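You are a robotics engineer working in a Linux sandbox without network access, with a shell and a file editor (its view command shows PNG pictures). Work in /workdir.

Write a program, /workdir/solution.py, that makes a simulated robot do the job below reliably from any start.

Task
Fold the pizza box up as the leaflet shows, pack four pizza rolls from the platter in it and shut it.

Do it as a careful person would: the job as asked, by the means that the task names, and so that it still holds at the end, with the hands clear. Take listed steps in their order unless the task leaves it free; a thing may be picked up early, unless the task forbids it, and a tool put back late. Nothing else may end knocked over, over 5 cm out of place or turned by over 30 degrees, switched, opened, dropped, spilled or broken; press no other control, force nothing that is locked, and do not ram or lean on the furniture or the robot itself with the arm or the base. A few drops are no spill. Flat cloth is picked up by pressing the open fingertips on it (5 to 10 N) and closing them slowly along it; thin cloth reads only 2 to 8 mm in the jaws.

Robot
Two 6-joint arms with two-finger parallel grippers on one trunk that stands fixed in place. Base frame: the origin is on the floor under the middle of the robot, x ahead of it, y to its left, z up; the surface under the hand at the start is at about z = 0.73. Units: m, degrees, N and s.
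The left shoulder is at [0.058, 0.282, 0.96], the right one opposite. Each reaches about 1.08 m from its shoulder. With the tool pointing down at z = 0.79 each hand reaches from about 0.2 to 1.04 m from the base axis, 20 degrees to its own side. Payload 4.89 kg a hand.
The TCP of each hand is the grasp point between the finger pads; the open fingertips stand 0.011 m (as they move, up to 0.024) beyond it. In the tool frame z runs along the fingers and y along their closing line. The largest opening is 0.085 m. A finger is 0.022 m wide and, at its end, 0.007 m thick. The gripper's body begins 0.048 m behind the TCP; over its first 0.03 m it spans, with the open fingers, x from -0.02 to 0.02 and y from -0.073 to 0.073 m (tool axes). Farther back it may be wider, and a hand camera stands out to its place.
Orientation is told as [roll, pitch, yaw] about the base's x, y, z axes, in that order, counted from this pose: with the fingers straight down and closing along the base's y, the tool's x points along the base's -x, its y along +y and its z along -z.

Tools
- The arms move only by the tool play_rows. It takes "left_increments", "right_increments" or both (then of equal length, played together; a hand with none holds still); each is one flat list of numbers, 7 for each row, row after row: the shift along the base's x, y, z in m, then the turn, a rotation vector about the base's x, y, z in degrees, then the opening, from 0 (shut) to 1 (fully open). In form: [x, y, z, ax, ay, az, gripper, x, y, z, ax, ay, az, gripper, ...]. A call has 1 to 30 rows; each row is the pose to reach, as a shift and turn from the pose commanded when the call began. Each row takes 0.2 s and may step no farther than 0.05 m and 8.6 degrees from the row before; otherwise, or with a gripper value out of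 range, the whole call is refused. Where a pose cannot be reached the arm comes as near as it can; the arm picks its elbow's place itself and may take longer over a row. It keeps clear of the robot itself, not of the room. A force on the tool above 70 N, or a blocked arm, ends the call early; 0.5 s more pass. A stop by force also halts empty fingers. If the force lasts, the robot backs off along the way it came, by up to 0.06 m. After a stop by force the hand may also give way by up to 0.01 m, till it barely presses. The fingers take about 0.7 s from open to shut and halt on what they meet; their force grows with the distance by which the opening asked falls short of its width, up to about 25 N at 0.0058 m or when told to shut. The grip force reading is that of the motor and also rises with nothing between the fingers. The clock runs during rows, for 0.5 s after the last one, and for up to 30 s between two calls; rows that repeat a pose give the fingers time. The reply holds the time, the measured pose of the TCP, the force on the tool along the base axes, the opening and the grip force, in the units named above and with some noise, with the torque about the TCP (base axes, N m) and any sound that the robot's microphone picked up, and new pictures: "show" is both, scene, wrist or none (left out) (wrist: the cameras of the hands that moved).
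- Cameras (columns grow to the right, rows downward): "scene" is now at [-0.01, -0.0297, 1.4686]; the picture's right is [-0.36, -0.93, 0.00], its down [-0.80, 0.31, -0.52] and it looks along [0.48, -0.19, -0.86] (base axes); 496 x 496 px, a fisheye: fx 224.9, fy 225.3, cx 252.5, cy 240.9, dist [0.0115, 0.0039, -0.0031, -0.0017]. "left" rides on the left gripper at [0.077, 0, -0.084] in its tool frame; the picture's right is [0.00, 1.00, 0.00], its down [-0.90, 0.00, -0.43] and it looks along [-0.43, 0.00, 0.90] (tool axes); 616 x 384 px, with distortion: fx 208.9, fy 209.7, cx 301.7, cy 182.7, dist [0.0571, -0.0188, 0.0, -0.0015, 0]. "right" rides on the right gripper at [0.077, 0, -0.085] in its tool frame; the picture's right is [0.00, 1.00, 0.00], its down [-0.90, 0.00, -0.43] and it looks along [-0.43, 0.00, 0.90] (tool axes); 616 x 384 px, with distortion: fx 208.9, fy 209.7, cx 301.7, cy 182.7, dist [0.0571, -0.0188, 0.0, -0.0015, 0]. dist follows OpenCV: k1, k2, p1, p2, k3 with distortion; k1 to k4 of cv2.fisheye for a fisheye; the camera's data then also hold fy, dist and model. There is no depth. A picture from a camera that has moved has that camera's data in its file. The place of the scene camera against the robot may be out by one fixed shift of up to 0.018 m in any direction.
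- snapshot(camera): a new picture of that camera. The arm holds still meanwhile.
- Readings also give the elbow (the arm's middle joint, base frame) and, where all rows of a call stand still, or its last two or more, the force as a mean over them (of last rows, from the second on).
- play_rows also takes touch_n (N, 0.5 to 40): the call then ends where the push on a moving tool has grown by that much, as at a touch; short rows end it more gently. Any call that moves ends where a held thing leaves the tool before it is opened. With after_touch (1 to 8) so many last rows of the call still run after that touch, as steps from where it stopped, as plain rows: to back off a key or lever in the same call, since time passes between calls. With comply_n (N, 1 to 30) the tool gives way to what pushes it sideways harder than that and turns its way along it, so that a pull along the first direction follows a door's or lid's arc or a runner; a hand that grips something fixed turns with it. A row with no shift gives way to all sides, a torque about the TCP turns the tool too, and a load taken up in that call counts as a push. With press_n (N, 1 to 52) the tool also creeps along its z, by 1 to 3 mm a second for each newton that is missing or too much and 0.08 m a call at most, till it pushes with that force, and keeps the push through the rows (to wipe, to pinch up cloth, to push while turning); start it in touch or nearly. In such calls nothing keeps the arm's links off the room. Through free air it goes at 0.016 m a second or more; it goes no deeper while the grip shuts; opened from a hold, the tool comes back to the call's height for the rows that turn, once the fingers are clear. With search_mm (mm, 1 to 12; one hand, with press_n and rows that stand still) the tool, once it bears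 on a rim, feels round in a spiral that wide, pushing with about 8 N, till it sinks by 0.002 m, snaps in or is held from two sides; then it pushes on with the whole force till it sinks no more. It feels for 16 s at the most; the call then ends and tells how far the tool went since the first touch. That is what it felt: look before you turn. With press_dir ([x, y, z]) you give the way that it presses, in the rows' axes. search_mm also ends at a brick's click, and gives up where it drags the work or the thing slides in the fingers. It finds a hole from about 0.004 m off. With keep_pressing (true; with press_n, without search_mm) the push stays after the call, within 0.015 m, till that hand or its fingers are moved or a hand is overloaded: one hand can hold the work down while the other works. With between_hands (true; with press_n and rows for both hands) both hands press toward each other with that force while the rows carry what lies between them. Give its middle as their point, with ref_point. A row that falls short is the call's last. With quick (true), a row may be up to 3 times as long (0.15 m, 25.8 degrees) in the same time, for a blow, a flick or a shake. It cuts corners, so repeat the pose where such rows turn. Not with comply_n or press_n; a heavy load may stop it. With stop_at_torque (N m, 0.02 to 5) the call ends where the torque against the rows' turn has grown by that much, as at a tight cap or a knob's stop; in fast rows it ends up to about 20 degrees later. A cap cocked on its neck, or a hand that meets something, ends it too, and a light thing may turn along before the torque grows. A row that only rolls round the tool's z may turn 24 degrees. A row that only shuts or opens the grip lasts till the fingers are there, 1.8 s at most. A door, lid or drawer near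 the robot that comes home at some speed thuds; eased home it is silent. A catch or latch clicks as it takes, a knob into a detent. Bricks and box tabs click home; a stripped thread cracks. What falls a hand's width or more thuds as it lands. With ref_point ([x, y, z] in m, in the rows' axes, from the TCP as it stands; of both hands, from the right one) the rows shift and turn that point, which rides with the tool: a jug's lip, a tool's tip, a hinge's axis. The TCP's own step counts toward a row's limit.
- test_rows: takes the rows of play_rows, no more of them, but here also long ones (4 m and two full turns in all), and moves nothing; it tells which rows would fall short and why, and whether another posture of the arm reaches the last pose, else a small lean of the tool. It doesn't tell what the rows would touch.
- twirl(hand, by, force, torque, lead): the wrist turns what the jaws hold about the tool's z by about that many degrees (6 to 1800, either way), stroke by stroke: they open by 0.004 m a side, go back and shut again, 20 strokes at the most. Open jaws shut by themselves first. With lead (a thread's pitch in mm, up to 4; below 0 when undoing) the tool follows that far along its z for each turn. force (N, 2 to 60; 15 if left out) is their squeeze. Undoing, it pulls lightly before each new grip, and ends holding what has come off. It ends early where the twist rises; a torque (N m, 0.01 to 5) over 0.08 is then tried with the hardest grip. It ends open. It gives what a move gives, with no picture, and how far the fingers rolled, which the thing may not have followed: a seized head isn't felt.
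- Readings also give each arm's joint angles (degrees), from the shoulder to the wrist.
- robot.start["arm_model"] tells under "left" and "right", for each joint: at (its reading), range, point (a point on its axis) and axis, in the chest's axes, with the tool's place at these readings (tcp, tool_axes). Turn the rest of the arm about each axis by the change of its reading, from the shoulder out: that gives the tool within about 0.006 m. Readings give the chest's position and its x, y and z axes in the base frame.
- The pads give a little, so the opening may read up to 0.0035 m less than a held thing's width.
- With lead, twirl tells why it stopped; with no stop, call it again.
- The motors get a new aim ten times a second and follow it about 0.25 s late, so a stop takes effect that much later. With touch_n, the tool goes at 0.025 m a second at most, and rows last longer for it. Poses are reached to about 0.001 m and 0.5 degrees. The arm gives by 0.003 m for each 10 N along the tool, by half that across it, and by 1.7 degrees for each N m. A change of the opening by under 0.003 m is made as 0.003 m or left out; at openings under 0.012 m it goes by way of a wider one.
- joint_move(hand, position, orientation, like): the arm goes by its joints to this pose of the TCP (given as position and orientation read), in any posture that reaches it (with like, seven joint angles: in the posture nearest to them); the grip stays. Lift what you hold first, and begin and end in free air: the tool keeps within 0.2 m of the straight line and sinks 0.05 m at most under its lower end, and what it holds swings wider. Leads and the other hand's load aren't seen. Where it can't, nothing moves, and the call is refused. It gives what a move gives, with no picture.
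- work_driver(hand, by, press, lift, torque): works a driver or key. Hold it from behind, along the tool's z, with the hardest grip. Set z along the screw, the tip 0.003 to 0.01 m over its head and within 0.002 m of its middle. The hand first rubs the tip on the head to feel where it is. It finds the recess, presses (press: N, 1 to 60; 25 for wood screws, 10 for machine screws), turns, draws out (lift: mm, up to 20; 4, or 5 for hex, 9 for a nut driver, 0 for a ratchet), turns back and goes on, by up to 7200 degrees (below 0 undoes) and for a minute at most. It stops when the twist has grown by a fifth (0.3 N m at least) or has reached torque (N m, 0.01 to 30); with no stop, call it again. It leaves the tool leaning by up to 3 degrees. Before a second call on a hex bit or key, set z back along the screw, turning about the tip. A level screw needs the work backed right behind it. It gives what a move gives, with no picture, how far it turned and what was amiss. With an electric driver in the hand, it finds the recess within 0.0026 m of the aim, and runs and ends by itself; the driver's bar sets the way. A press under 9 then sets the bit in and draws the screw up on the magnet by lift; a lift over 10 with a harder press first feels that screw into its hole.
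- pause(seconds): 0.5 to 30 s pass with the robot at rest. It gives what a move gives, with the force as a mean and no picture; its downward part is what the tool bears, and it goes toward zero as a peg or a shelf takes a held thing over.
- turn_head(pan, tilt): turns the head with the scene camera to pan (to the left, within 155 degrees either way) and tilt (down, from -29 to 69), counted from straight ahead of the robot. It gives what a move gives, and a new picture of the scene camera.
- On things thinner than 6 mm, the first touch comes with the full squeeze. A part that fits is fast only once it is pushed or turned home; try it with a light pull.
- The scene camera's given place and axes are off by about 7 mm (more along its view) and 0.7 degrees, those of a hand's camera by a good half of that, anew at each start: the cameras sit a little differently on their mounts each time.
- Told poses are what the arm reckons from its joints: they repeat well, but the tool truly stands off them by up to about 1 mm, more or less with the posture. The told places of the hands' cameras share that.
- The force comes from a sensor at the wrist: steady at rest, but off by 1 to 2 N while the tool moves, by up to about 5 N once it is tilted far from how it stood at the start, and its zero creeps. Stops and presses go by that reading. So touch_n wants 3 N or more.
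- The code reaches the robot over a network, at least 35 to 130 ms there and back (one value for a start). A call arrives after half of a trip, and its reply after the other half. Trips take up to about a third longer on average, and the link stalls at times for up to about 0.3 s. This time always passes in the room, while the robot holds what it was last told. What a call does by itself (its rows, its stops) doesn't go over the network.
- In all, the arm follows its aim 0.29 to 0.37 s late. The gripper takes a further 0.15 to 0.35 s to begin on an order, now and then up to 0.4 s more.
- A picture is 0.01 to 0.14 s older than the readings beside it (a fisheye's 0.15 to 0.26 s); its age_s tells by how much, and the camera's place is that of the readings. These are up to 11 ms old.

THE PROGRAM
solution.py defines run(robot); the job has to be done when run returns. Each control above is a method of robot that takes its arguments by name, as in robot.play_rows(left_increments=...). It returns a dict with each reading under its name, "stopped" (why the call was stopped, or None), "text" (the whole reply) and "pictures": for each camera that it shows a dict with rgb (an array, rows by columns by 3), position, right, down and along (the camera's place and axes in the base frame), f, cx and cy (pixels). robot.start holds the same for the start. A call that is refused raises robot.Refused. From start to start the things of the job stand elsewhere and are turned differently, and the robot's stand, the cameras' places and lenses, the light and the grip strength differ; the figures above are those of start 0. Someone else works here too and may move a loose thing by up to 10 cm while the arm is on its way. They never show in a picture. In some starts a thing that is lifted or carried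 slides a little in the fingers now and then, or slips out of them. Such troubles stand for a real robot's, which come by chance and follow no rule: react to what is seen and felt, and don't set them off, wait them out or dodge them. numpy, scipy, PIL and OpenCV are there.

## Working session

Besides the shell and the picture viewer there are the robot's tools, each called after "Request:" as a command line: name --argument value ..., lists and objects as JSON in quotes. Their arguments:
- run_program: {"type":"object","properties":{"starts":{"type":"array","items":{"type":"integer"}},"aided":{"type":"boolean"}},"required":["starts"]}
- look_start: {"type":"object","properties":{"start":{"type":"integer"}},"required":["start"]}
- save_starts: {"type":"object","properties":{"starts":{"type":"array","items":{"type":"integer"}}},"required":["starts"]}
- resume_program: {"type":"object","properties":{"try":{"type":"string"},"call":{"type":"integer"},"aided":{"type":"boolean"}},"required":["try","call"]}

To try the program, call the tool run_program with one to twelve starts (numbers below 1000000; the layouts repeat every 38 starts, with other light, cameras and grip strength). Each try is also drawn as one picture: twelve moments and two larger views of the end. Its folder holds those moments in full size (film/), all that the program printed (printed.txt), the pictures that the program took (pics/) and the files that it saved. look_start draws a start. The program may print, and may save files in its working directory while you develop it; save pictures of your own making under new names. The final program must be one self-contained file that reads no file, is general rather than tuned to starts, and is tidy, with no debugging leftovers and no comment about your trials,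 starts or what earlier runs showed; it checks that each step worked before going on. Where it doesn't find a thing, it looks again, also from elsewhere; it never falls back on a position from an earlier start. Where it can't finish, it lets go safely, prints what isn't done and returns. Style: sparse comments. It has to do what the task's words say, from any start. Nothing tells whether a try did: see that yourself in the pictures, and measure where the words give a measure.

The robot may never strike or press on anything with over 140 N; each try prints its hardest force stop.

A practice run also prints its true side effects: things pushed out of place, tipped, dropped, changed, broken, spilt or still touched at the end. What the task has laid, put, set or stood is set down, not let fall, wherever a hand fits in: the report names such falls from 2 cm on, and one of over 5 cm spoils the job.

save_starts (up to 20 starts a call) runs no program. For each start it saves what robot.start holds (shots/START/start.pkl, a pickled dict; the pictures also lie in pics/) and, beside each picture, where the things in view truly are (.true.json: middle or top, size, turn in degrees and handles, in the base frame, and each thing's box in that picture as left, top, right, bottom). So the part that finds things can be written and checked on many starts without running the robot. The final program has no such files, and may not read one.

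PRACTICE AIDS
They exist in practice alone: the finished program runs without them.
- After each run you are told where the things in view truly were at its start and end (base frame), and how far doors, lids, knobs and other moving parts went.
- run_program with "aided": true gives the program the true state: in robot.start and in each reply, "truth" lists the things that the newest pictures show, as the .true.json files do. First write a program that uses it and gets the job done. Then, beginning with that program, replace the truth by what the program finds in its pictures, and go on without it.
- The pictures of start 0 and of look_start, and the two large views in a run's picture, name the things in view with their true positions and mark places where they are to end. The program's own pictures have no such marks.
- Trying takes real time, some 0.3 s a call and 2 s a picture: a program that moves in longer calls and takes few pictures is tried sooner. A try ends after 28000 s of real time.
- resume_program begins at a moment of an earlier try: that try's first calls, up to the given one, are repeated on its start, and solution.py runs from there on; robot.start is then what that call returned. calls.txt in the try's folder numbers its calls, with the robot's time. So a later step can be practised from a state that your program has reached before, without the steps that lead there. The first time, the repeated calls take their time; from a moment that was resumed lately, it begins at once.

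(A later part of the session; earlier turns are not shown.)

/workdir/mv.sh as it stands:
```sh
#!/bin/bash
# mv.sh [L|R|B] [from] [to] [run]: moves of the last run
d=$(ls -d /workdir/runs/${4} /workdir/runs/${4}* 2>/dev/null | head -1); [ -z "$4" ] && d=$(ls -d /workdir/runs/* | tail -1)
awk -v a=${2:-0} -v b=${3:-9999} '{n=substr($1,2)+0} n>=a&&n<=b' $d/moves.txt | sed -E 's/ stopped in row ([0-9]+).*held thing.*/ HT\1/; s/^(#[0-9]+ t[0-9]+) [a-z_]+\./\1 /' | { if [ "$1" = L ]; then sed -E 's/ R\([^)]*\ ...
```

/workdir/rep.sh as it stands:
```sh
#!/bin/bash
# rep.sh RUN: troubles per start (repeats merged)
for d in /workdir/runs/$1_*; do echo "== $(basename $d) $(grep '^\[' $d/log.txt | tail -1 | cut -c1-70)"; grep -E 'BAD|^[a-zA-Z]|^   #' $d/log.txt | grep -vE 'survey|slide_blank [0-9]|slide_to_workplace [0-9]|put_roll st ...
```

Request:
run_program --starts '[69,42,62,61,65,72,51,45]' --aided true

```text
start 69: the program ran to its end; ended at 1106 s after 607 calls; force stops 0; side effects: none; picture: runs/053_start69/film.png
truly, at the start (base frame, m): pizza box middle [0.675, -0.244, 0.731], turned 96.0 degrees; pizza roll middle [0.97, -0.077, 0.745], turned -100.0 degrees; pizza box inside top [0.673, -0.244, 0.733], turned 96.0 degrees; pizza roll middle [1.024, -0.013, 0.745], turned -170.0 degrees; pizza roll middle [0.954, 0.046, 0.745], turned 50.0 degrees; pizza roll middle [0.9, -0.018, 0.745], turned 120.0 degrees; pizza box left side middle [0.685, -0.355, 0.731], turned to -0.0 degrees (shut 90.0, open 0.0); pizza box left front ear middle [0.802, -0.344, 0.731], turned to -0.0 degrees (shut 90.0, open 0.0); pizza box left back ear middle [0.569, -0.366, 0.731], turned to 0.0 degrees (shut 90.0, open 0.0); pizza box front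 wall middle [0.791, -0.232, 0.731], turned to -0.0 degrees (shut 90.0, open 0.0); pizza box wall top middle [0.82, -0.23, 0.731], turned to -0.0 degrees (shut 90.0, open 0.0); pizza box back wall middle [0.558, -0.255, 0.731], turned to -0.0 degrees (shut 90.0, open 0.0); pizza box inner wall middle [0.848, -0.227, 0.731], turned to 0.0 degrees (shut 90.0, open 0.0); pizza box leaflet middle [1.004, -0.399, 0.863], turned -138.0 degrees; pizza box right side middle [0.664, -0.132, 0.731], turned to 0.0 degrees (shut 90.0, open 0.0); pizza box right front ear middle [0.781, -0.121, 0.731], turned to -0.0 degrees (shut 90.0, open 0.0)
truly, at the end (base frame, m): pizza box wall top middle [0.719, -0.055, 0.783], turned to 81.4 degrees (shut 90.0, open 0.0); pizza box back wall middle [0.62, -0.206, 0.757], turned to 90.5 degrees (shut 90.0, open 0.0); pizza box front wall middle [0.721, -0.053, 0.757], turned to 89.5 degrees (shut 90.0, open 0.0); pizza box inner wall middle [0.717, -0.059, 0.758], turned to 97.7 degrees (shut 90.0, open 0.0); pizza box lid middle [0.668, -0.133, 0.782], turned to 90.2 degrees (shut 90.0, open 0.0); pizza box right lid wing middle [0.601, -0.085, 0.762], turned to 88.0 degrees (shut 90.0, open 0.0); pizza box left lid wing middle [0.739, -0.176, 0.762], turned to 87.9 degrees (shut 90.0, open 0.0); pizza box right side middle [0.598, -0.082, 0.757], turned to 89.8 degrees (shut 90.0, open 0.0); pizza box left side middle [0.743, -0.177, 0.757], turned to 89.3 degrees (shut 90.0, open 0.0); platter middle [0.949, -0.027, 0.735], turned -131.0 degrees; pizza box leaflet middle [1.004, -0.399, 0.863], turned -138.0 degrees
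truly, parts that move: pizza box left side turns from 90 (shut) to 0 (open) degrees: -0 at the start, -0 to 147.7 on the way, 89.3 at the end; pizza box left front ear turns from 90 (shut) to 0 (open) degrees: -0 at the start, -31.4 to 150.6 on the way, 89.6 at the end; pizza box left back ear turns from 90 (shut) to 0 (open) degrees: 0 at the start, -31.3 to 152.5 on the way, 90 at the end; pizza box front wall turns from 90 (shut) to 0 (open) degrees: -0 at the start, -0 to 89.9 on the way, 89.5 at the end; pizza box wall top turns from 90 (shut) to 0 (open) degrees: -0 at the start, -0 to 146.7 on the way, 81.4 at the end; pizza box back wall turns from 90 (shut) to 0 (open) degrees: -0 at the start, -0.4 to 90.5 on the way, 90.5 at the end; pizza box inner wall turns from 90 (shut) to 0 (open) degrees: 0 at the start, -1.6 to 108.6 on the way, 97.7 at the end; pizza box right side turns from 90 (shut) to 0 (open) degrees: 0 at the start, -1.6 to 148.1 on the way, 89.8 at the end
ALL DONE

start 42: the program ran to its end; ended at 1743 s after 836 calls; force stops 0; side effects: none; picture: runs/053_start42/film.png
truly, at the start (base frame, m): pizza box middle [0.703, -0.099, 0.731], turned 124.0 degrees; pizza roll middle [1.024, 0.023, 0.745], turned -121.0 degrees; pizza box inside top [0.702, -0.1, 0.733], turned 124.0 degrees; pizza roll middle [0.945, 0.07, 0.745], turned 19.0 degrees; pizza roll middle [0.988, 0.142, 0.745], turned 89.0 degrees; pizza roll middle [1.067, 0.095, 0.745], turned -51.0 degrees; pizza box back wall middle [0.606, -0.164, 0.731], turned to -0.0 degrees (shut 90.0, open 0.0); pizza box lid middle [0.513, -0.227, 0.731], turned to 0.0 degrees (shut 90.0, open 0.0); pizza box left back ear middle [0.669, -0.257, 0.731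], turned to 0.0 degrees (shut 90.0, open 0.0); pizza box left lid wing middle [0.568, -0.314, 0.731], turned to 0.0 degrees (shut 90.0, open 0.0); pizza box right back ear middle [0.544, -0.071, 0.731], turned to 0.0 degrees (shut 90.0, open 0.0); pizza box right lid wing middle [0.453, -0.145, 0.731], turned to 0.0 degrees (shut 90.0, open 0.0); pizza box lid flap middle [0.424, -0.287, 0.731], turned to 0.0 degrees (shut 90.0, open 0.0); pizza box left side middle [0.766, -0.192, 0.731], turned to 0.0 degrees (shut 90.0, open 0.0); pizza box right side middle [0.641, -0.006, 0.731], turned to 0.0 degrees (shut 90.0, open 0.0); pizza box right front ear middle [0.738, 0.06, 0.731], turned to -0.0 degrees (shut 90.0, open 0.0)
truly, at the end (base frame, m): pizza box middle [0.643, -0.088, 0.731], turned 150.0 degrees; pizza roll middle [0.65, -0.136, 0.744], turned -132.0 degrees; pizza box inside top [0.642, -0.089, 0.733], turned 150.0 degrees; pizza roll middle [0.597, -0.103, 0.744], turned 37.0 degrees; pizza roll middle [0.687, -0.08, 0.744], turned -163.0 degrees; pizza roll middle [1.073, 0.089, 0.745], turned -53.0 degrees; platter middle [1.013, 0.079, 0.735], turned 57.0 degrees; pizza box lid flap middle [0.541, -0.261, 0.921], turned to 97.4 degrees (shut 90.0, open 0.0); pizza box lid middle [0.554, -0.239, 0.839], turned to 17.4 degrees (shut 90.0, open 0.0); pizza box right lid wing middle [0.484, -0.181, 0.852], turned to 68.2 degrees (shut 90.0, open 0.0); pizza box left lid wing middle [0.639, -0.273, 0.851], turned to 63.2 degrees (shut 90.0, open 0.0); pizza box wall top middle [0.688, -0.011, 0.783], turned to 81.2 degrees (shut 90.0, open 0.0); pizza box back wall middle [0.586, -0.183, 0.748], turned to 41.2 degrees (shut 90.0, open 0.0); pizza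 box inner wall middle [0.686, -0.015, 0.758], turned to 97.9 degrees (shut 90.0, open 0.0); pizza box left back ear middle [0.648, -0.194, 0.757], turned to 87.9 degrees (shut 90.0, open 0.0); pizza box right back ear middle [0.547, -0.135, 0.757], turned to 87.6 degrees (shut 90.0, open 0.0)
truly, parts that move: pizza box back wall turns from 90 (shut) to 0 (open) degrees: -0 at the start, -0 to 90.5 on the way, 41.2 at the end; pizza box lid turns from 90 (shut) to 0 (open) degrees: 0 at the start, -1.1 to 39.1 on the way, 17.4 at the end; pizza box left back ear turns from 90 (shut) to 0 (open) degrees: 0 at the start, -27.9 to 151.1 on the way, 87.9 at the end; pizza box left lid wing turns from 90 (shut) to 0 (open) degrees: 0 at the start, 0 to 111 on the way, 63.2 at the end; pizza box right back ear turns from 90 (shut) to 0 (open) degrees: 0 at the start, -47.2 to 150.4 on the way, 87.6 at the end; pizza box right lid wing turns from 90 (shut) to 0 (open) degrees: 0 at the start, 0 to 119.2 on the way, 68.2 at the end; pizza box lid flap turns from 90 (shut) to 0 (open) degrees: 0 at the start, 0 to 172 on the way, 97.4 at the end; pizza box left side turns from 90 (shut) to 0 (open) degrees: 0 at the start, 0 to 146.6 on the way, 89.4 at the end
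Not done: pack the rolls

start 62: the program ran to its end; ended at 765 s after 408 calls; force stops 0; side effects: none; picture: runs/053_start62/film.png
truly, at the start (base frame, m): pizza box middle [0.406, 0.333, 0.731], turned 179.0 degrees; pizza roll middle [0.548, 0.672, 0.745], turned -127.0 degrees; pizza box inside top [0.406, 0.331, 0.733], turned 179.0 degrees; pizza roll middle [0.457, 0.668, 0.745], turned 93.0 degrees; pizza roll middle [0.46, 0.584, 0.745], turned 163.0 degrees; pizza roll middle [0.552, 0.588, 0.745], turned -57.0 degrees; pizza box left lid wing middle [0.506, 0.099, 0.731], turned to 0.0 degrees (shut 90.0, open 0.0); pizza box lid flap middle [0.403, -0.004, 0.731], turned to 0.0 degrees (shut 90.0, open 0.0); pizza box lid middle [0.404, 0.103, 0.731], turned to 0.0 degrees (shut 90.0, open 0.0); pizza box right lid wing middle [0.302, 0.101, 0.731], turned to 0.0 degrees (shut 90.0, open 0.0); pizza box left back ear middle [0.517, 0.215, 0.731], turned to 0.0 degrees (shut 90.0, open 0.0); pizza box back wall middle [0.405, 0.215, 0.731], turned to -0.0 degrees (shut 90.0, open 0.0); pizza box right back ear middle [0.293, 0.217, 0.731], turned to 0.0 degrees (shut 90.0, open 0.0); pizza box left side middle [0.519, 0.331, 0.731], turned to 0.0 degrees (shut 90.0, open 0.0); platter middle [0.504, 0.628, 0.735], turned -87.0 degrees; pizza box inner wall middle [0.408, 0.507, 0.731], turned to 0.0 degrees (shut 90.0, open 0.0)
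truly, at the end (base frame, m): pizza box wall top middle [0.542, 0.147, 0.783], turned to 81.0 degrees (shut 90.0, open 0.0); pizza box back wall middle [0.499, -0.028, 0.757], turned to 90.5 degrees (shut 90.0, open 0.0); pizza box front wall middle [0.543, 0.15, 0.757], turned to 89.5 degrees (shut 90.0, open 0.0); pizza box inner wall middle [0.541, 0.143, 0.758], turned to 98.1 degrees (shut 90.0, open 0.0); pizza box lid flap middle [0.539, 0.136, 0.76], turned to 102.6 degrees (shut 90.0, open 0.0); pizza box lid middle [0.52, 0.057, 0.781], turned to 90.3 degrees (shut 90.0, open 0.0); pizza box right lid wing middle [0.44, 0.079, 0.761], turned to 87.9 degrees (shut 90.0, open 0.0); pizza box left lid wing middle [0.601, 0.04, 0.761], turned to 88.0 degrees (shut 90.0, open 0.0); pizza box right side middle [0.437, 0.082, 0.757], turned to 89.7 degrees (shut 90.0, open 0.0); pizza box left side middle [0.605, 0.041, 0.757], turned to 89.9 degrees (shut 90.0, open 0.0); pizza box leaflet middle [0.832, 0.281, 0.863], turned -102.0 degrees
truly, parts that move: pizza box left lid wing turns from 90 (shut) to 0 (open) degrees: 0 at the start, 0 to 114 on the way, 88 at the end; pizza box lid flap turns from 90 (shut) to 0 (open) degrees: 0 at the start, 0 to 172 on the way, 102.6 at the end; pizza box lid turns from 90 (shut) to 0 (open) degrees: 0 at the start, -1.2 to 90.3 on the way, 90.3 at the end; pizza box right lid wing turns from 90 (shut) to 0 (open) degrees: 0 at the start, 0 to 114.4 on the way, 87.9 at the end; pizza box left back ear turns from 90 (shut) to 0 (open) degrees: 0 at the start, -27.9 to 152 on the way, 90 at the end; pizza box back wall turns from 90 (shut) to 0 (open) degrees: -0 at the start, -0 to 90.5 on the way, 90.5 at the end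; pizza box right back ear turns from 90 (shut) to 0 (open) degrees: 0 at the start, -28.2 to 153.3 on the way, 90 at the end; pizza box left side turns from 90 (shut) to 0 (open) degrees: 0 at the start, 0 to 146.8 on the way, 89.9 at the end
ALL DONE

start 61: the program ran to its end; ended at 891 s after 472 calls; force stops 0; side effects: none; picture: runs/053_start61/film.png
truly, at the start (base frame, m): pizza box middle [0.676, -0.211, 0.731], turned 118.0 degrees; pizza roll middle [0.932, 0.028, 0.745], turned 176.0 degrees; pizza box inside top [0.674, -0.212, 0.733], turned 118.0 degrees; pizza roll middle [0.878, 0.102, 0.745], turned 36.0 degrees; pizza roll middle [0.864, -0.022, 0.745], turned -114.0 degrees; pizza roll middle [0.81, 0.052, 0.745], turned 106.0 degrees; pizza box back wall middle [0.572, -0.266, 0.731], turned to -0.0 degrees (shut 90.0, open 0.0); pizza box lid middle [0.473, -0.318, 0.731], turned to 0.0 degrees (shut 90.0, open 0.0); pizza box right back ear middle [0.52, -0.167, 0.731], turned to 0.0 degrees (shut 90.0, open 0.0); pizza box right lid wing middle [0.422, -0.23, 0.731], turned to 0.0 degrees (shut 90.0, open 0.0); pizza box left lid wing middle [0.518, -0.41, 0.731], turned to 0.0 degrees (shut 90.0, open 0.0); pizza box left back ear middle [0.625, -0.365, 0.731], turned to 0.0 degrees (shut 90.0, open 0.0); pizza box lid flap middle [0.378, -0.369, 0.731], turned to 0.0 degrees (shut 90.0, open 0.0); pizza box right side middle [0.623, -0.112, 0.731], turned to 0.0 degrees (shut 90.0, open 0.0); pizza box left side middle [0.728, -0.31, 0.731], turned to 0.0 degrees (shut 90.0, open 0.0); pizza box right front ear middle [0.727, -0.057, 0.731], turned to -0.0 degrees (shut 90.0, open 0.0)
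truly, at the end (base frame, m): pizza box wall top middle [0.737, -0.075, 0.783], turned to 81.5 degrees (shut 90.0, open 0.0); pizza box back wall middle [0.627, -0.217, 0.757], turned to 90.5 degrees (shut 90.0, open 0.0); pizza box front wall middle [0.739, -0.072, 0.757], turned to 89.5 degrees (shut 90.0, open 0.0); pizza box inner wall middle [0.734, -0.078, 0.758], turned to 97.6 degrees (shut 90.0, open 0.0); pizza box lid flap middle [0.73, -0.084, 0.76], turned to 102.5 degrees (shut 90.0, open 0.0); pizza box lid middle [0.68, -0.148, 0.781], turned to 90.2 degrees (shut 90.0, open 0.0); pizza box left lid wing middle [0.747, -0.196, 0.762], turned to 87.9 degrees (shut 90.0, open 0.0); pizza box right side middle [0.614, -0.092, 0.757], turned to 89.5 degrees (shut 90.0, open 0.0); pizza box left side middle [0.751, -0.198, 0.757], turned to 89.7 degrees (shut 90.0, open 0.0); platter middle [0.871, 0.04, 0.735], turned -144.0 degrees; pizza box leaflet middle [0.932, -0.399, 0.863], turned -132.0 degrees
truly, parts that move: pizza box back wall turns from 90 (shut) to 0 (open) degrees: -0 at the start, -0.4 to 90.5 on the way, 90.5 at the end; pizza box lid turns from 90 (shut) to 0 (open) degrees: 0 at the start, -1.1 to 90.2 on the way, 90.2 at the end; pizza box right back ear turns from 90 (shut) to 0 (open) degrees: 0 at the start, -29.9 to 151.4 on the way, 90 at the end; pizza box right lid wing turns from 90 (shut) to 0 (open) degrees: 0 at the start, 0 to 110.9 on the way, 87.9 at the end; pizza box left lid wing turns from 90 (shut) to 0 (open) degrees: 0 at the start, 0 to 118.3 on the way, 87.9 at the end; pizza box left back ear turns from 90 (shut) to 0 (open) degrees: 0 at the start, -40.7 to 150.3 on the way, 90 at the end; pizza box lid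 flap turns from 90 (shut) to 0 (open) degrees: 0 at the start, 0 to 172 on the way, 102.5 at the end; pizza box right side turns from 90 (shut) to 0 (open) degrees: 0 at the start, -1 to 147.3 on the way, 89.5 at the end
Not done: shut the lid

start 65: the program ran to its end; ended at 792 s after 456 calls; force stops 0; side effects: none; picture: runs/053_start65/film.png
truly, at the start (base frame, m): pizza box middle [0.723, -0.153, 0.731], turned 123.0 degrees; pizza roll middle [0.979, 0.06, 0.745], turned -134.0 degrees; pizza box inside top [0.721, -0.154, 0.733], turned 123.0 degrees; pizza roll middle [1.038, 0.12, 0.745], turned -64.0 degrees; pizza roll middle [0.972, 0.184, 0.745], turned 76.0 degrees; pizza roll middle [0.913, 0.124, 0.745], turned 6.0 degrees; pizza box left back ear middle [0.684, -0.31, 0.731], turned to 0.0 degrees (shut 90.0, open 0.0); pizza box back wall middle [0.624, -0.216, 0.731], turned to -0.0 degrees (shut 90.0, open 0.0); pizza box left side middle [0.783, -0.247, 0.731], turned to 0.0 degrees (shut 90.0, open 0.0); pizza box left lid wing middle [0.581, -0.364, 0.731], turned to 0.0 degrees (shut 90.0, open 0.0); pizza box lid middle [0.529, -0.276, 0.731], turned to 0.0 degrees (shut 90.0, open 0.0); pizza box right back ear middle [0.564, -0.121, 0.731], turned to 0.0 degrees (shut 90.0, open 0.0); pizza box left front ear middle [0.882, -0.184, 0.731], turned to -0.0 degrees (shut 90.0, open 0.0); pizza box right lid wing middle [0.472, -0.192, 0.731], turned to 0.0 degrees (shut 90.0, open 0.0); pizza box right side middle [0.662, -0.058, 0.731], turned to 0.0 degrees (shut 90.0, open 0.0); pizza box front wall middle [0.821, -0.09, 0.731], turned to -0.0 degrees (shut 90.0, open 0.0)
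truly, at the end (base frame, m): pizza box middle [0.645, -0.117, 0.731], turned 150.0 degrees; pizza roll middle [0.657, -0.164, 0.744], turned -124.0 degrees; pizza box inside top [0.644, -0.118, 0.733], turned 150.0 degrees; pizza roll middle [1.038, 0.12, 0.745], turned -64.0 degrees; pizza roll middle [0.972, 0.184, 0.745], turned 76.0 degrees; pizza roll middle [0.979, 0.06, 0.745], turned -134.0 degrees; pizza box lid flap middle [0.546, -0.284, 0.921], turned to 103.4 degrees (shut 90.0, open 0.0); platter middle [0.975, 0.122, 0.735], turned 46.0 degrees; pizza box lid middle [0.557, -0.266, 0.84], turned to 20.9 degrees (shut 90.0, open 0.0); pizza box right lid wing middle [0.486, -0.208, 0.852], turned to 64.6 degrees (shut 90.0, open 0.0); pizza box left lid wing middle [0.642, -0.299, 0.852], turned to 65.4 degrees (shut 90.0, open 0.0); pizza box back wall middle [0.588, -0.213, 0.748], turned to 39.9 degrees (shut 90.0, open 0.0); pizza box right back ear middle [0.55, -0.164, 0.757], turned to 87.9 degrees (shut 90.0, open 0.0); pizza box left back ear middle [0.65, -0.223, 0.757], turned to 88.0 degrees (shut 90.0, open 0.0); pizza box wall top middle [0.69, -0.04, 0.783], turned to 80.7 degrees (shut 90.0, open 0.0); pizza box inner wall middle [0.688, -0.044, 0.758], turned to 98.4 degrees (shut 90.0, open 0.0)
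truly, parts that move: pizza box left back ear turns from 90 (shut) to 0 (open) degrees: 0 at the start, -27.9 to 151.1 on the way, 88 at the end; pizza box back wall turns from 90 (shut) to 0 (open) degrees: -0 at the start, -0 to 90.5 on the way, 39.9 at the end; pizza box left side turns from 90 (shut) to 0 (open) degrees: 0 at the start, 0 to 146.8 on the way, 89.6 at the end; pizza box left lid wing turns from 90 (shut) to 0 (open) degrees: 0 at the start, 0 to 114.6 on the way, 65.4 at the end; pizza box lid turns from 90 (shut) to 0 (open) degrees: 0 at the start, -1.1 to 46.3 on the way, 20.9 at the end; pizza box right back ear turns from 90 (shut) to 0 (open) degrees: 0 at the start, -37.3 to 150.9 on the way, 87.9 at the end; pizza box left front ear turns from 90 (shut) to 0 (open) degrees: -0 at the start, -27.9 to 151.2 on the way, 89.6 at the end; pizza box right lid wing turns from 90 (shut) to 0 (open) degrees: 0 at the start, 0 to 113.2 on the way, 64.6 at the end
Not done: pack the rolls

start 72: the program ran to its end; ended at 798 s after 386 calls; force stops 0; side effects: none; picture: runs/053_start72/film.png
truly, at the start (base frame, m): pizza box middle [0.588, 0.254, 0.731], turned -160.0 degrees; pizza roll middle [0.646, 0.583, 0.745], turned -58.0 degrees; pizza box inside top [0.589, 0.252, 0.733], turned -160.0 degrees; pizza roll middle [0.554, 0.58, 0.745], turned 162.0 degrees; pizza roll middle [0.551, 0.664, 0.745], turned 92.0 degrees; pizza roll middle [0.643, 0.667, 0.745], turned -128.0 degrees; platter middle [0.598, 0.623, 0.735], turned -88.0 degrees; pizza box right back ear middle [0.522, 0.106, 0.731], turned to 0.0 degrees (shut 90.0, open 0.0); pizza box inner wall middle [0.529, 0.418, 0.731], turned to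 -0.0 degrees (shut 90.0, open 0.0); pizza box wall top middle [0.539, 0.391, 0.731], turned to -0.0 degrees (shut 90.0, open 0.0); pizza box right side middle [0.482, 0.216, 0.731], turned to 0.0 degrees (shut 90.0, open 0.0); pizza box right lid wing middle [0.57, 0.0, 0.731], turned to 0.0 degrees (shut 90.0, open 0.0); pizza box front wall middle [0.548, 0.364, 0.731], turned to -0.0 degrees (shut 90.0, open 0.0); pizza box left front ear middle [0.654, 0.402, 0.731], turned to -0.0 degrees (shut 90.0, open 0.0); pizza box back wall middle [0.628, 0.143, 0.731], turned to -0.0 degrees (shut 90.0, open 0.0); pizza box lid middle [0.665, 0.038, 0.731], turned to 0.0 degrees (shut 90.0, open 0.0)
truly, at the end (base frame, m): pizza box wall top middle [0.529, 0.149, 0.782], turned to 94.9 degrees (shut 90.0, open 0.0); pizza box front wall middle [0.529, 0.153, 0.757], turned to 89.5 degrees (shut 90.0, open 0.0); pizza box back wall middle [0.494, -0.027, 0.757], turned to 90.5 degrees (shut 90.0, open 0.0); pizza box lid flap middle [0.526, 0.138, 0.76], turned to 102.6 degrees (shut 90.0, open 0.0); pizza box inner wall middle [0.528, 0.146, 0.757], turned to 84.3 degrees (shut 90.0, open 0.0); pizza box lid middle [0.511, 0.058, 0.782], turned to 90.2 degrees (shut 90.0, open 0.0); pizza box right lid wing middle [0.43, 0.077, 0.762], turned to 87.9 degrees (shut 90.0, open 0.0); pizza box left lid wing middle [0.593, 0.045, 0.762], turned to 87.9 degrees (shut 90.0, open 0.0); pizza box right side middle [0.427, 0.079, 0.757], turned to 89.7 degrees (shut 90.0, open 0.0); pizza box left side middle [0.597, 0.046, 0.757], turned to 89.7 degrees (shut 90.0, open 0.0); pizza box leaflet middle [0.872, 0.336, 0.863], turned -87.0 degrees
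truly, parts that move: pizza box right back ear turns from 90 (shut) to 0 (open) degrees: 0 at the start, -35.8 to 151 on the way, 90 at the end; pizza box inner wall turns from 90 (shut) to 0 (open) degrees: -0 at the start, -2.5 to 109.7 on the way, 84.3 at the end; pizza box wall top turns from 90 (shut) to 0 (open) degrees: -0 at the start, -0 to 148.6 on the way, 94.9 at the end; pizza box right side turns from 90 (shut) to 0 (open) degrees: 0 at the start, 0 to 148.7 on the way, 89.7 at the end; pizza box right lid wing turns from 90 (shut) to 0 (open) degrees: 0 at the start, 0 to 111.9 on the way, 87.9 at the end; pizza box front wall turns from 90 (shut) to 0 (open) degrees: -0 at the start, -0 to 90.6 on the way, 89.5 at the end; pizza box left front ear turns from 90 (shut) to 0 (open) degrees: -0 at the start, -27.9 to 151.4 on the way, 89.6 at the end; pizza box back wall turns from 90 (shut) to 0 (open) degrees: -0 at the start, -0 to 90.5 on the way, 90.5 at the end
ALL DONE

start 51: the program ran to its end; ended at 664 s after 354 calls; force stops 0; side effects: none; picture: runs/053_start51/film.png
truly, at the start (base frame, m): pizza box middle [0.632, -0.299, 0.731], turned 123.0 degrees; pizza roll middle [0.827, -0.013, 0.745], turned 118.0 degrees; pizza box inside top [0.631, -0.3, 0.733], turned 123.0 degrees; pizza roll middle [0.896, -0.074, 0.745], turned -102.0 degrees; pizza roll middle [0.951, -0.011, 0.745], turned -172.0 degrees; pizza roll middle [0.883, 0.05, 0.745], turned 48.0 degrees; pizza box left side middle [0.693, -0.393, 0.731], turned to 0.0 degrees (shut 90.0, open 0.0); pizza box left back ear middle [0.595, -0.457, 0.731], turned to 0.0 degrees (shut 90.0, open 0.0); pizza box leaflet middle [0.922, -0.49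, 0.863], turned -156.0 degrees; pizza box left front ear middle [0.792, -0.329, 0.731], turned to -0.0 degrees (shut 90.0, open 0.0); pizza box back wall middle [0.534, -0.363, 0.731], turned to -0.0 degrees (shut 90.0, open 0.0); pizza box front wall middle [0.731, -0.236, 0.731], turned to -0.0 degrees (shut 90.0, open 0.0); pizza box left lid wing middle [0.493, -0.511, 0.731], turned to 0.0 degrees (shut 90.0, open 0.0); pizza box wall top middle [0.755, -0.22, 0.731], turned to -0.0 degrees (shut 90.0, open 0.0); platter middle [0.889, -0.012, 0.735], turned -132.0 degrees; pizza box inner wall middle [0.779, -0.204, 0.731], turned to -0.0 degrees (shut 90.0, open 0.0)
truly, at the end (base frame, m): pizza box wall top middle [0.714, -0.034, 0.783], turned to 80.9 degrees (shut 90.0, open 0.0); pizza box front wall middle [0.716, -0.031, 0.757], turned to 89.5 degrees (shut 90.0, open 0.0); pizza box inner wall middle [0.712, -0.037, 0.758], turned to 98.2 degrees (shut 90.0, open 0.0); pizza box back wall middle [0.615, -0.184, 0.757], turned to 90.5 degrees (shut 90.0, open 0.0); pizza box lid middle [0.663, -0.112, 0.781], turned to 90.3 degrees (shut 90.0, open 0.0); pizza box left lid wing middle [0.734, -0.155, 0.761], turned to 87.9 degrees (shut 90.0, open 0.0); pizza box right lid wing middle [0.596, -0.063, 0.761], turned to 88.0 degrees (shut 90.0, open 0.0); pizza box left side middle [0.738, -0.155, 0.757], turned to 89.7 degrees (shut 90.0, open 0.0); pizza box right side middle [0.593, -0.06, 0.757], turned to 89.8 degrees (shut 90.0, open 0.0); platter middle [0.892, -0.01, 0.735], turned -132.0 degrees; pizza box leaflet middle [0.922, -0.49, 0.863], turned -156.0 degrees
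truly, parts that move: pizza box left side turns from 90 (shut) to 0 (open) degrees: 0 at the start, 0 to 146.9 on the way, 89.7 at the end; pizza box left back ear turns from 90 (shut) to 0 (open) degrees: 0 at the start, -28 to 151.9 on the way, 90 at the end; pizza box left front ear turns from 90 (shut) to 0 (open) degrees: -0 at the start, -28 to 152 on the way, 89.6 at the end; pizza box back wall turns from 90 (shut) to 0 (open) degrees: -0 at the start, -0 to 90.5 on the way, 90.5 at the end; pizza box front wall turns from 90 (shut) to 0 (open) degrees: -0 at the start, -0 to 90.5 on the way, 89.5 at the end; pizza box left lid wing turns from 90 (shut) to 0 (open) degrees: 0 at the start, 0 to 111.8 on the way, 87.9 at the end; pizza box wall top turns from 90 (shut) to 0 (open) degrees: -0 at the start, -0 to 147.8 on the way, 80.9 at the end; pizza box inner wall turns from 90 (shut) to 0 (open) degrees: -0 at the start, -2 to 108.7 on the way, 98.2 at the end
ALL DONE

start 45: the program ran to its end; ended at 166 s after 108 calls; force stops 0; side effects: none; picture: runs/053_start45/film.png
truly, at the start (base frame, m): pizza box middle [0.75, -0.082, 0.731], turned 119.0 degrees; pizza roll middle [0.987, 0.186, 0.745], turned -35.0 degrees; pizza box inside top [0.748, -0.082, 0.733], turned 119.0 degrees; pizza roll middle [0.934, 0.111, 0.745], turned 105.0 degrees; pizza roll middle [0.865, 0.159, 0.745], turned 175.0 degrees; pizza roll middle [0.919, 0.234, 0.745], turned 35.0 degrees; pizza box lid middle [0.548, -0.191, 0.731], turned to 0.0 degrees (shut 90.0, open 0.0); pizza box back wall middle [0.647, -0.138, 0.731], turned to -0.0 degrees (shut 90.0, open 0.0); pizza box left lid wing middle [0.594, -0.282, 0.731], turned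 to 0.0 degrees (shut 90.0, open 0.0); pizza box left back ear middle [0.701, -0.236, 0.731], turned to 0.0 degrees (shut 90.0, open 0.0); pizza box right lid wing middle [0.497, -0.103, 0.731], turned to 0.0 degrees (shut 90.0, open 0.0); pizza box lid flap middle [0.454, -0.243, 0.731], turned to 0.0 degrees (shut 90.0, open 0.0); pizza box right back ear middle [0.594, -0.039, 0.731], turned to 0.0 degrees (shut 90.0, open 0.0); pizza box left side middle [0.803, -0.18, 0.731], turned to 0.0 degrees (shut 90.0, open 0.0); pizza box right side middle [0.696, 0.017, 0.731], turned to 0.0 degrees (shut 90.0, open 0.0); pizza box front wall middle [0.853, -0.026, 0.731], turned to -0.0 degrees (shut 90.0, open 0.0)
truly, at the end (base frame, m): pizza box middle [0.654, -0.058, 0.732], turned 147.0 degrees; pizza roll middle [0.983, 0.185, 0.745], turned -35.0 degrees; pizza box inside top [0.653, -0.059, 0.733], turned 147.0 degrees; pizza roll middle [0.93, 0.109, 0.745], turned 106.0 degrees; pizza roll middle [0.861, 0.156, 0.745], turned 176.0 degrees; pizza roll middle [0.914, 0.232, 0.745], turned 35.0 degrees; pizza box front wall middle [0.718, 0.04, 0.732], turned to 0.0 degrees (shut 90.0, open 0.0); pizza box left front ear middle [0.797, -0.011, 0.757], turned to -12.3 degrees (shut 90.0, open 0.0); pizza box wall top middle [0.734, 0.065, 0.732], turned to -0.0 degrees (shut 90.0, open 0.0); pizza box left side middle [0.728, -0.106, 0.757], turned to 86.2 degrees (shut 90.0, open 0.0); pizza box inner wall middle [0.749, 0.088, 0.732], turned to -0.0 degrees (shut 90.0, open 0.0); pizza box right front ear middle [0.624, 0.102, 0.732], turned to 0.0 degrees (shut 90.0, open 0.0); pizza box right side middle [0.56, 0.003, 0.732], turned to 0.0 degrees (shut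 90.0, open 0.0); pizza box back wall middle [0.59, -0.156, 0.731], turned to -0.0 degrees (shut 90.0, open 0.0); pizza box left back ear middle [0.67, -0.207, 0.757], turned to -12.3 degrees (shut 90.0, open 0.0); pizza box right back ear middle [0.496, -0.095, 0.732], turned to 0.0 degrees (shut 90.0, open 0.0)
truly, parts that move: pizza box lid turns from 90 (shut) to 0 (open) degrees: 0 at the start, 0 to 0 on the way, -0 at the end; pizza box back wall turns from 90 (shut) to 0 (open) degrees: -0 at the start, -0 to -0 on the way, -0 at the end; pizza box left lid wing turns from 90 (shut) to 0 (open) degrees: 0 at the start, 0 to 0 on the way, 0 at the end; pizza box left back ear turns from 90 (shut) to 0 (open) degrees: 0 at the start, -27.9 to 0.1 on the way, -12.3 at the end; pizza box right lid wing turns from 90 (shut) to 0 (open) degrees: 0 at the start, 0 to 0 on the way, 0 at the end; pizza box lid flap turns from 90 (shut) to 0 (open) degrees: 0 at the start, 0 to 0 on the way, 0 at the end; pizza box right back ear turns from 90 (shut) to 0 (open) degrees: 0 at the start, 0 to 0 on the way, 0 at the end; pizza box left side turns from 90 (shut) to 0 (open) degrees: 0 at the start, 0 to 146.7 on the way, 86.2 at the end
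Not done: raise the right side
```

```bash
cd /workdir; ./rep.sh 053 160
```

```text
== 053_start42 [14] #217 t451 pack the rolls [  0.645  -0.087 149.086]
  #58 t105 inspect 104/107 err -1.2 0.3 -0.2 RBE=-22/-22 RFE=-12/-22 RS=88/89 BAD 0.9s
   #299 pack_rolls.take_roll stopped in row 5 (left hand): the force on the tool changed by as much as was asked; the c
   #311 pack_rolls.take_roll stopped in row 5 (left hand): the force on the tool changed by as much as was asked; the c
   #323 pack_rolls.take_roll stopped in row 5 (left hand): the force on the tool changed by as much as was asked; the c
   #335 pack_rolls.take_roll stopped in row 5 (left hand): the force on the tool changed by as much as was asked; the c
   #347 pack_rolls.take_roll stopped in row 5 (left hand): the force on the tool changed by as much as was asked; the c
   #359 pack_rolls.take_roll stopped in row 5 (left hand): the force on the tool changed by as much as was asked; the c
   #371 pack_rolls.take_roll stopped in row 5 (left hand): the force on the tool changed by as much as was asked; the c
   #383 pack_rolls.take_roll stopped in row 5 (left hand): the force on the tool changed by as much as was asked; the c
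pack the rolls: the rolls are not all in the box
   #399 pack_rolls.take_roll stopped in row 5 (left hand): the force on the tool changed by as much as was asked; the c
   #411 pack_rolls.take_roll stopped in row 5 (left hand): the force on the tool changed by as much as was asked; the c
   #423 pack_rolls.take_roll stopped in row 5 (left hand): the force on the tool changed by as much as was asked; the c
   #435 pack_rolls.take_roll stopped in row 5 (left hand): the force on the tool changed by as much as was asked; the c
   #447 pack_rolls.take_roll stopped in row 5 (left hand): the force on the tool changed by as much as was asked; the c
   #459 pack_rolls.take_roll stopped in row 5 (left hand): the force on the tool changed by as much as was asked; the c
   #471 pack_rolls.take_roll stopped in row 5 (left hand): the force on the tool changed by as much as was asked; the c
   #483 pack_rolls.take_roll stopped in row 5 (left hand): the force on the tool changed by as much as was asked; the c
   #495 pack_rolls.take_roll stopped in row 5 (left hand): the force on the tool changed by as much as was asked; the c
   #507 pack_rolls.take_roll stopped in row 5 (left hand): the force on the tool changed by as much as was asked; the c
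   #519 pack_rolls.take_roll stopped in row 5 (left hand): the force on the tool changed by as much as was asked; the c
   #531 pack_rolls.take_roll stopped in row 5 (left hand): the force on the tool changed by as much as was asked; the c
pack the rolls: the rolls are not all in the box
   #549 pack_rolls.take_roll stopped in row 5 (left hand): the force on the tool changed by as much as was asked; the c
   #561 pack_rolls.take_roll stopped in row 5 (left hand): the force on the tool changed by as much as was asked; the c
   #573 pack_rolls.take_roll stopped in row 5 (left hand): the force on the tool changed by as much as was asked; the c
   #585 pack_rolls.take_roll stopped in row 5 (left hand): the force on the tool changed by as much as was asked; the c
   #597 pack_rolls.take_roll stopped in row 5 (left hand): the force on the tool changed by as much as was asked; the c
   #609 pack_rolls.take_roll stopped in row 5 (left hand): the force on the tool changed by as much as was asked; the c
   #621 pack_rolls.take_roll stopped in row 5 (left hand): the force on the tool changed by as much as was asked; the c
   #633 pack_rolls.take_roll stopped in row 5 (left hand): the force on the tool changed by as much as was asked; the c
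   #645 pack_rolls.take_roll stopped in row 5 (left hand): the force on the tool changed by as much as was asked; the c
   #657 pack_rolls.take_roll stopped in row 5 (left hand): the force on the tool changed by as much as was asked; the c
   #669 pack_rolls.take_roll stopped in row 5 (left hand): the force on the tool changed by as much as was asked; the c
   #681 pack_rolls.take_roll stopped in row 5 (left hand): the force on the tool changed by as much as was asked; the c
pack the rolls: the rolls are not all in the box
   #699 pack_rolls.take_roll stopped in row 5 (left hand): the force on the tool changed by as much as was asked; the c
   #711 pack_rolls.take_roll stopped in row 5 (left hand): the force on the tool changed by as much as was asked; the c
   #723 pack_rolls.take_roll stopped in row 5 (left hand): the force on the tool changed by as much as was asked; the c
   #735 pack_rolls.take_roll stopped in row 5 (left hand): the force on the tool changed by as much as was asked; the c
   #747 pack_rolls.take_roll stopped in row 5 (left hand): the force on the tool changed by as much as was asked; the c
   #759 pack_rolls.take_roll stopped in row 5 (left hand): the force on the tool changed by as much as was asked; the c
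   #771 pack_rolls.take_roll stopped in row 5 (left hand): the force on the tool changed by as much as was asked; the c
   #783 pack_rolls.take_roll stopped in row 5 (left hand): the force on the tool changed by as much as was asked; the c
   #795 pack_rolls.take_roll stopped in row 5 (left hand): the force on the tool changed by as much as was asked; the c
   #807 pack_rolls.take_roll stopped in row 5 (left hand): the force on the tool changed by as much as was asked; the c
   #819 pack_rolls.take_roll stopped in row 5 (left hand): the force on the tool changed by as much as was asked; the c
   #831 pack_rolls.take_roll stopped in row 5 (left hand): the force on the tool changed by as much as was asked; the c
pack the rolls: the rolls are not all in the box
Not done: pack the rolls
== 053_start45 [2] #54 t86 raise the right side [  0.654  -0.058 146.814]
  #22 t36 slide_blank 154/171 err 4.2 -2.8 -0.2 BAD 0.1s
   #55 travel.travel right hand out of reach, approached as far as the arm can: row 5 (row 5: the arm would meet the other arm; sho
raise the right side: a hand cannot reach its place
   #71 travel.travel right hand out of reach, approached as far as the arm can: row 8 (row 8: the arm would meet the other arm; sho
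raise the right side: a hand cannot reach its place
   #87 travel.travel right hand out of reach, approached as far as the arm can: row 8 (row 8: the arm would meet the other arm; sho
raise the right side: a hand cannot reach its place
   #103 travel.travel right hand out of reach, approached as far as the arm can: row 8 (row 8: the arm would meet the other arm; sho
raise the right side: a hand cannot reach its place
Not done: raise the right side
== 053_start51 [16] #340 t629 shut the lid [  0.666  -0.109 146.364]
ALL DONE #354 t664
== 053_start61 [16] #403 t736 shut the lid [  0.677  -0.151 142.352]
place the blank: the box does not come to a place within reach
fold the left wing: the card slipped off the finger
   #330 pack_rolls.take_roll stopped in row 5 (left hand): the force on the tool changed by as much as was asked; the c
shut the lid: the lid does not stay shut
shut the lid: the lid does not stay shut
shut the lid: the lid does not stay shut
shut the lid: the lid does not stay shut
Not done: shut the lid
== 053_start62 [16] #394 t729 shut the lid [  0.52    0.062 166.441]
  #22 t32 slide_blank 169/169 err 4.0 0.8 -0.2 BAD 0.1s
raise the left side: the card slipped off the finger
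ALL DONE #408 t765
== 053_start65 [14] #217 t448 pack the rolls [  0.644  -0.115 149.388]
pack the rolls: no more rolls are found
pack the rolls: no more rolls are found
pack the rolls: no more rolls are found
pack the rolls: the rolls are not all in the box
Not done: pack the rolls
== 053_start69 [16] #593 t1071 shut the lid [  0.67   -0.128 146.648]
  #7 t12 slide_blank 158/168 err 5.8 -0.2 0.4 BAD 0.1s
  #16 t27 slide_blank 180/191 err 5.6 -0.7 0.4 BAD 0.3s
  #25 t42 slide_blank 178/194 err 5.5 -1.4 0.2 BAD 0.1s
  #34 t55 slide_blank 169/182 err 5.5 -1.2 0.3 BAD 0.2s
place the blank: the box does not come to a place within reach
  #69 t100 slide_blank 169/174 err 4.0 -1.7 -0.1 BAD 0.1s
place the blank: the box does not come to a place within reach
  #104 t143 slide_blank 162/165 err 4.9 -3.4 0.2 BAD 0.1s
raise the right side: the card slipped off the finger
   #385 pack_rolls.take_roll stopped in row 5 (left hand): the force on the tool changed by as much as was asked; the c
   #451 pack_rolls.take_roll stopped in row 5 (left hand): the force on the tool changed by as much as was asked; the c
   #463 pack_rolls.take_roll stopped in row 5 (left hand): the force on the tool changed by as much as was asked; the c
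   #475 pack_rolls.take_roll stopped in row 5 (left hand): the force on the tool changed by as much as was asked; the c
pack the rolls: the rolls are not all in the box
ALL DONE #607 t1105
== 053_start72 [16] #355 t724 shut the lid [   0.512    0.062 -191.268]
  #7 t10 slide_blank 215/254 err -1.2 5.2 -0.7 BAD 0.3s
  #13 t22 slide_blank 159/207 err -1.4 4.6 -0.9 BAD 0.4s
  #118 t245 raise_front 102/134 err 0.9 4.1 -0.0 WT=47/55 FW=46/48 BAD 1.2s
  #153 t322 hold 117/149 err 0.2 -0.4 -0.0 FL=16/89 BAD 0.5s
fold the right wing: the card slipped off the finger
  #205 t441 hold 201/223 err -0.8 0.6 -0.4 RW=63/0 BAD 0.3s
   #360 shut_lid stopped in row 3 (left hand): the force on the tool changed by as much as was asked; the c
shut the lid: the lid does not stay shut
ALL DONE #386 t797
```

```bash
cd /workdir
cat > rep.sh <<'E'
#!/bin/bash
# rep.sh RUN: troubles per start (repeats merged)
for d in /workdir/runs/$1_*; do echo "== $(basename $d) $(grep '^\[' $d/log.txt | tail -1 | cut -c1-70)"; grep -E 'BAD|^[a-zA-Z]|^   #' $d/log.txt | grep -vE 'survey|slide_blank [0-9]|slide_to_workplace [0-9]|put_roll stopped.*changed by|click' | sed -E 's/stopped in row ([0-9]+).*as much as was asked.*/touch \1/; s/out of reach, approached as far as the arm can: row [0-9]+//' | cut -c1-${2:-150} | awk '{k=$0; gsub(/#[0-9]+/,"",k); if(c[k]++<2) print}'; done
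E
sed -n '/^\[14\]/,$p' runs/053_start65/log.txt | head -24 | cut -c1-130; ./mv.sh L 296 301 053_start42 | cut -c1-130; ./mv.sh B 52 56 053_start45 | cut -c1-200; sed -n '/^\[16\]/,$p' runs/053_start61/log.txt | head -8 | cut -c1-130;  sed -n '/^\[16\]/,$p' runs/053_start72/log.txt | head -8 | cut -c1-130
```

```text
[14] #217 t448 pack the rolls [  0.644  -0.115 149.388]
  #220 t451 free_spots 178/197 err 0.3 -1.0 -0.0 BW=47/40 LID=12/21 0.2s
  #220 t451 free_spots
  #222 t455 look_for_rolls (-108 -341)e2
  #224 t457 take_roll (-110 -342)e1
  #238 t480 free_spots 179/199 err 0.2 -1.4 0.0 BW=46/40 LID=13/21 0.2s
  #238 t480 free_spots (-35 35)e0
  #240 t484 look_for_rolls
  #242 t487 look_for_rolls
  #244 t489 look_for_rolls (-35 37)e2 (-196 -320)e3
  #246 t492 take_roll
  #249 t496 free_spots 180/197 err 0.3 -1.0 0.0 BW=46/40 LID=13/21 0.1s
  #249 t496 free_spots (-35 35)e0
  #251 t500 look_for_rolls (-198 -322)e1 (-130 -423)e1
  #253 t502 take_roll
  #256 t506 free_spots 180/200 err 0.5 -1.1 0.0 BW=46/40 LID=13/21 0.1s
  #256 t506 free_spots (-35 35)e0
  #258 t510 look_for_rolls
  #260 t512 look_for_rolls
  #262 t515 look_for_rolls (-35 37)e2
  #264 t517 look_for_rolls (-35 35)e0
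pack the rolls: no more rolls are found
  #267 t522 look_again 243/273 err 0.2 -0.2 0.1 0.2s
  #270 t525 free_spots 185/202 err 0.1 -0.8 0.1 0.1s
#296 t585 travel L(-210.2 -387.9 75.3) F(2.6 -0.5 -1.5) g72.4 f0.0
#298 t586 take_roll L(-244.6 -379.7 34.7) F(3.1 -0.6 -2.2) g72.4 f0.1
#299 t588 take_roll L(-261.0 -376.7 18.3) F(0.8 0.2 -0.2) g72.4 f0.2 stopped in row 5 (left hand): the force on the tool changed b
#300 t590 grip L(-260.8 -376.7 18.3) F(1.0 0.5 -0.2) g72.4 f0.3
#301 t592 back_off L(-207.6 -388.7 76.5) F(2.1 -0.5 -2.3) g72.4 f0.1
#52 t86 travel L(-1.9 -34.7 6.1) F(6.1 0.5 40.8) g42.9 f9.5 R(-0.1 75.4 119.1) F(0.1 -0.8 0.6) g49.9
#55 t88 travel L(-1.9 -34.8 6.1) F(5.7 0.5 40.2) g42.9 f9.4 R(113.4 3.5 120.0) F(-0.7 0.0 0.3) g49.9 right hand out of reach, approached as far as the arm can: row 5 (row 5: the arm would meet the oth
#56 t90 grip L(-2.0 -34.8 6.0) F(6.2 0.9 40.5) g42.9 f10.2 R(113.6 3.4 123.1) F(-0.5 -0.2 0.6) g62.1
[16] #403 t736 shut the lid [  0.677  -0.151 142.352]
  #417 t773 inspect_lid 100/136 err 2.3 -2.6 -0.2 BW=86/90 3.7s
shut the lid: the lid does not stay shut
  #424 t786 look_again 123/166 err 1.2 -2.6 0.2 BW=86/90 2.6s
  #434 t809 inspect_lid 89/124 err 2.3 -2.5 0.0 BW=86/90 2.9s
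shut the lid: the lid does not stay shut
  #441 t821 look_again 118/162 err 0.7 -3.1 -0.1 BW=86/90 2.8s
  #451 t844 inspect_lid 92/125 err 2.6 -2.6 -0.1 BW=86/90 2.6s
[16] #355 t724 shut the lid [   0.512    0.062 -191.268]
   #360 shut_lid stopped in row 3 (left hand): the force on the tool changed by as much as was asked; the c
  #365 t747 inspect_lid 153/179 err -0.3 0.2 0.0 BW=87/88 IW=99/84 WT=80/95 1.9s
shut the lid: the lid does not stay shut
  #372 t759 look_again 137/163 err 0.4 2.6 -0.1 BW=89/88 IW=99/84 WT=80/95 1.9s
  #386 t797 inspect_lid 154/189 err 1.7 0.4 -0.0 BW=90/90 FL=94/103 IW=99/84 WT=80/95 1.8s
ALL DONE #386 t797
```

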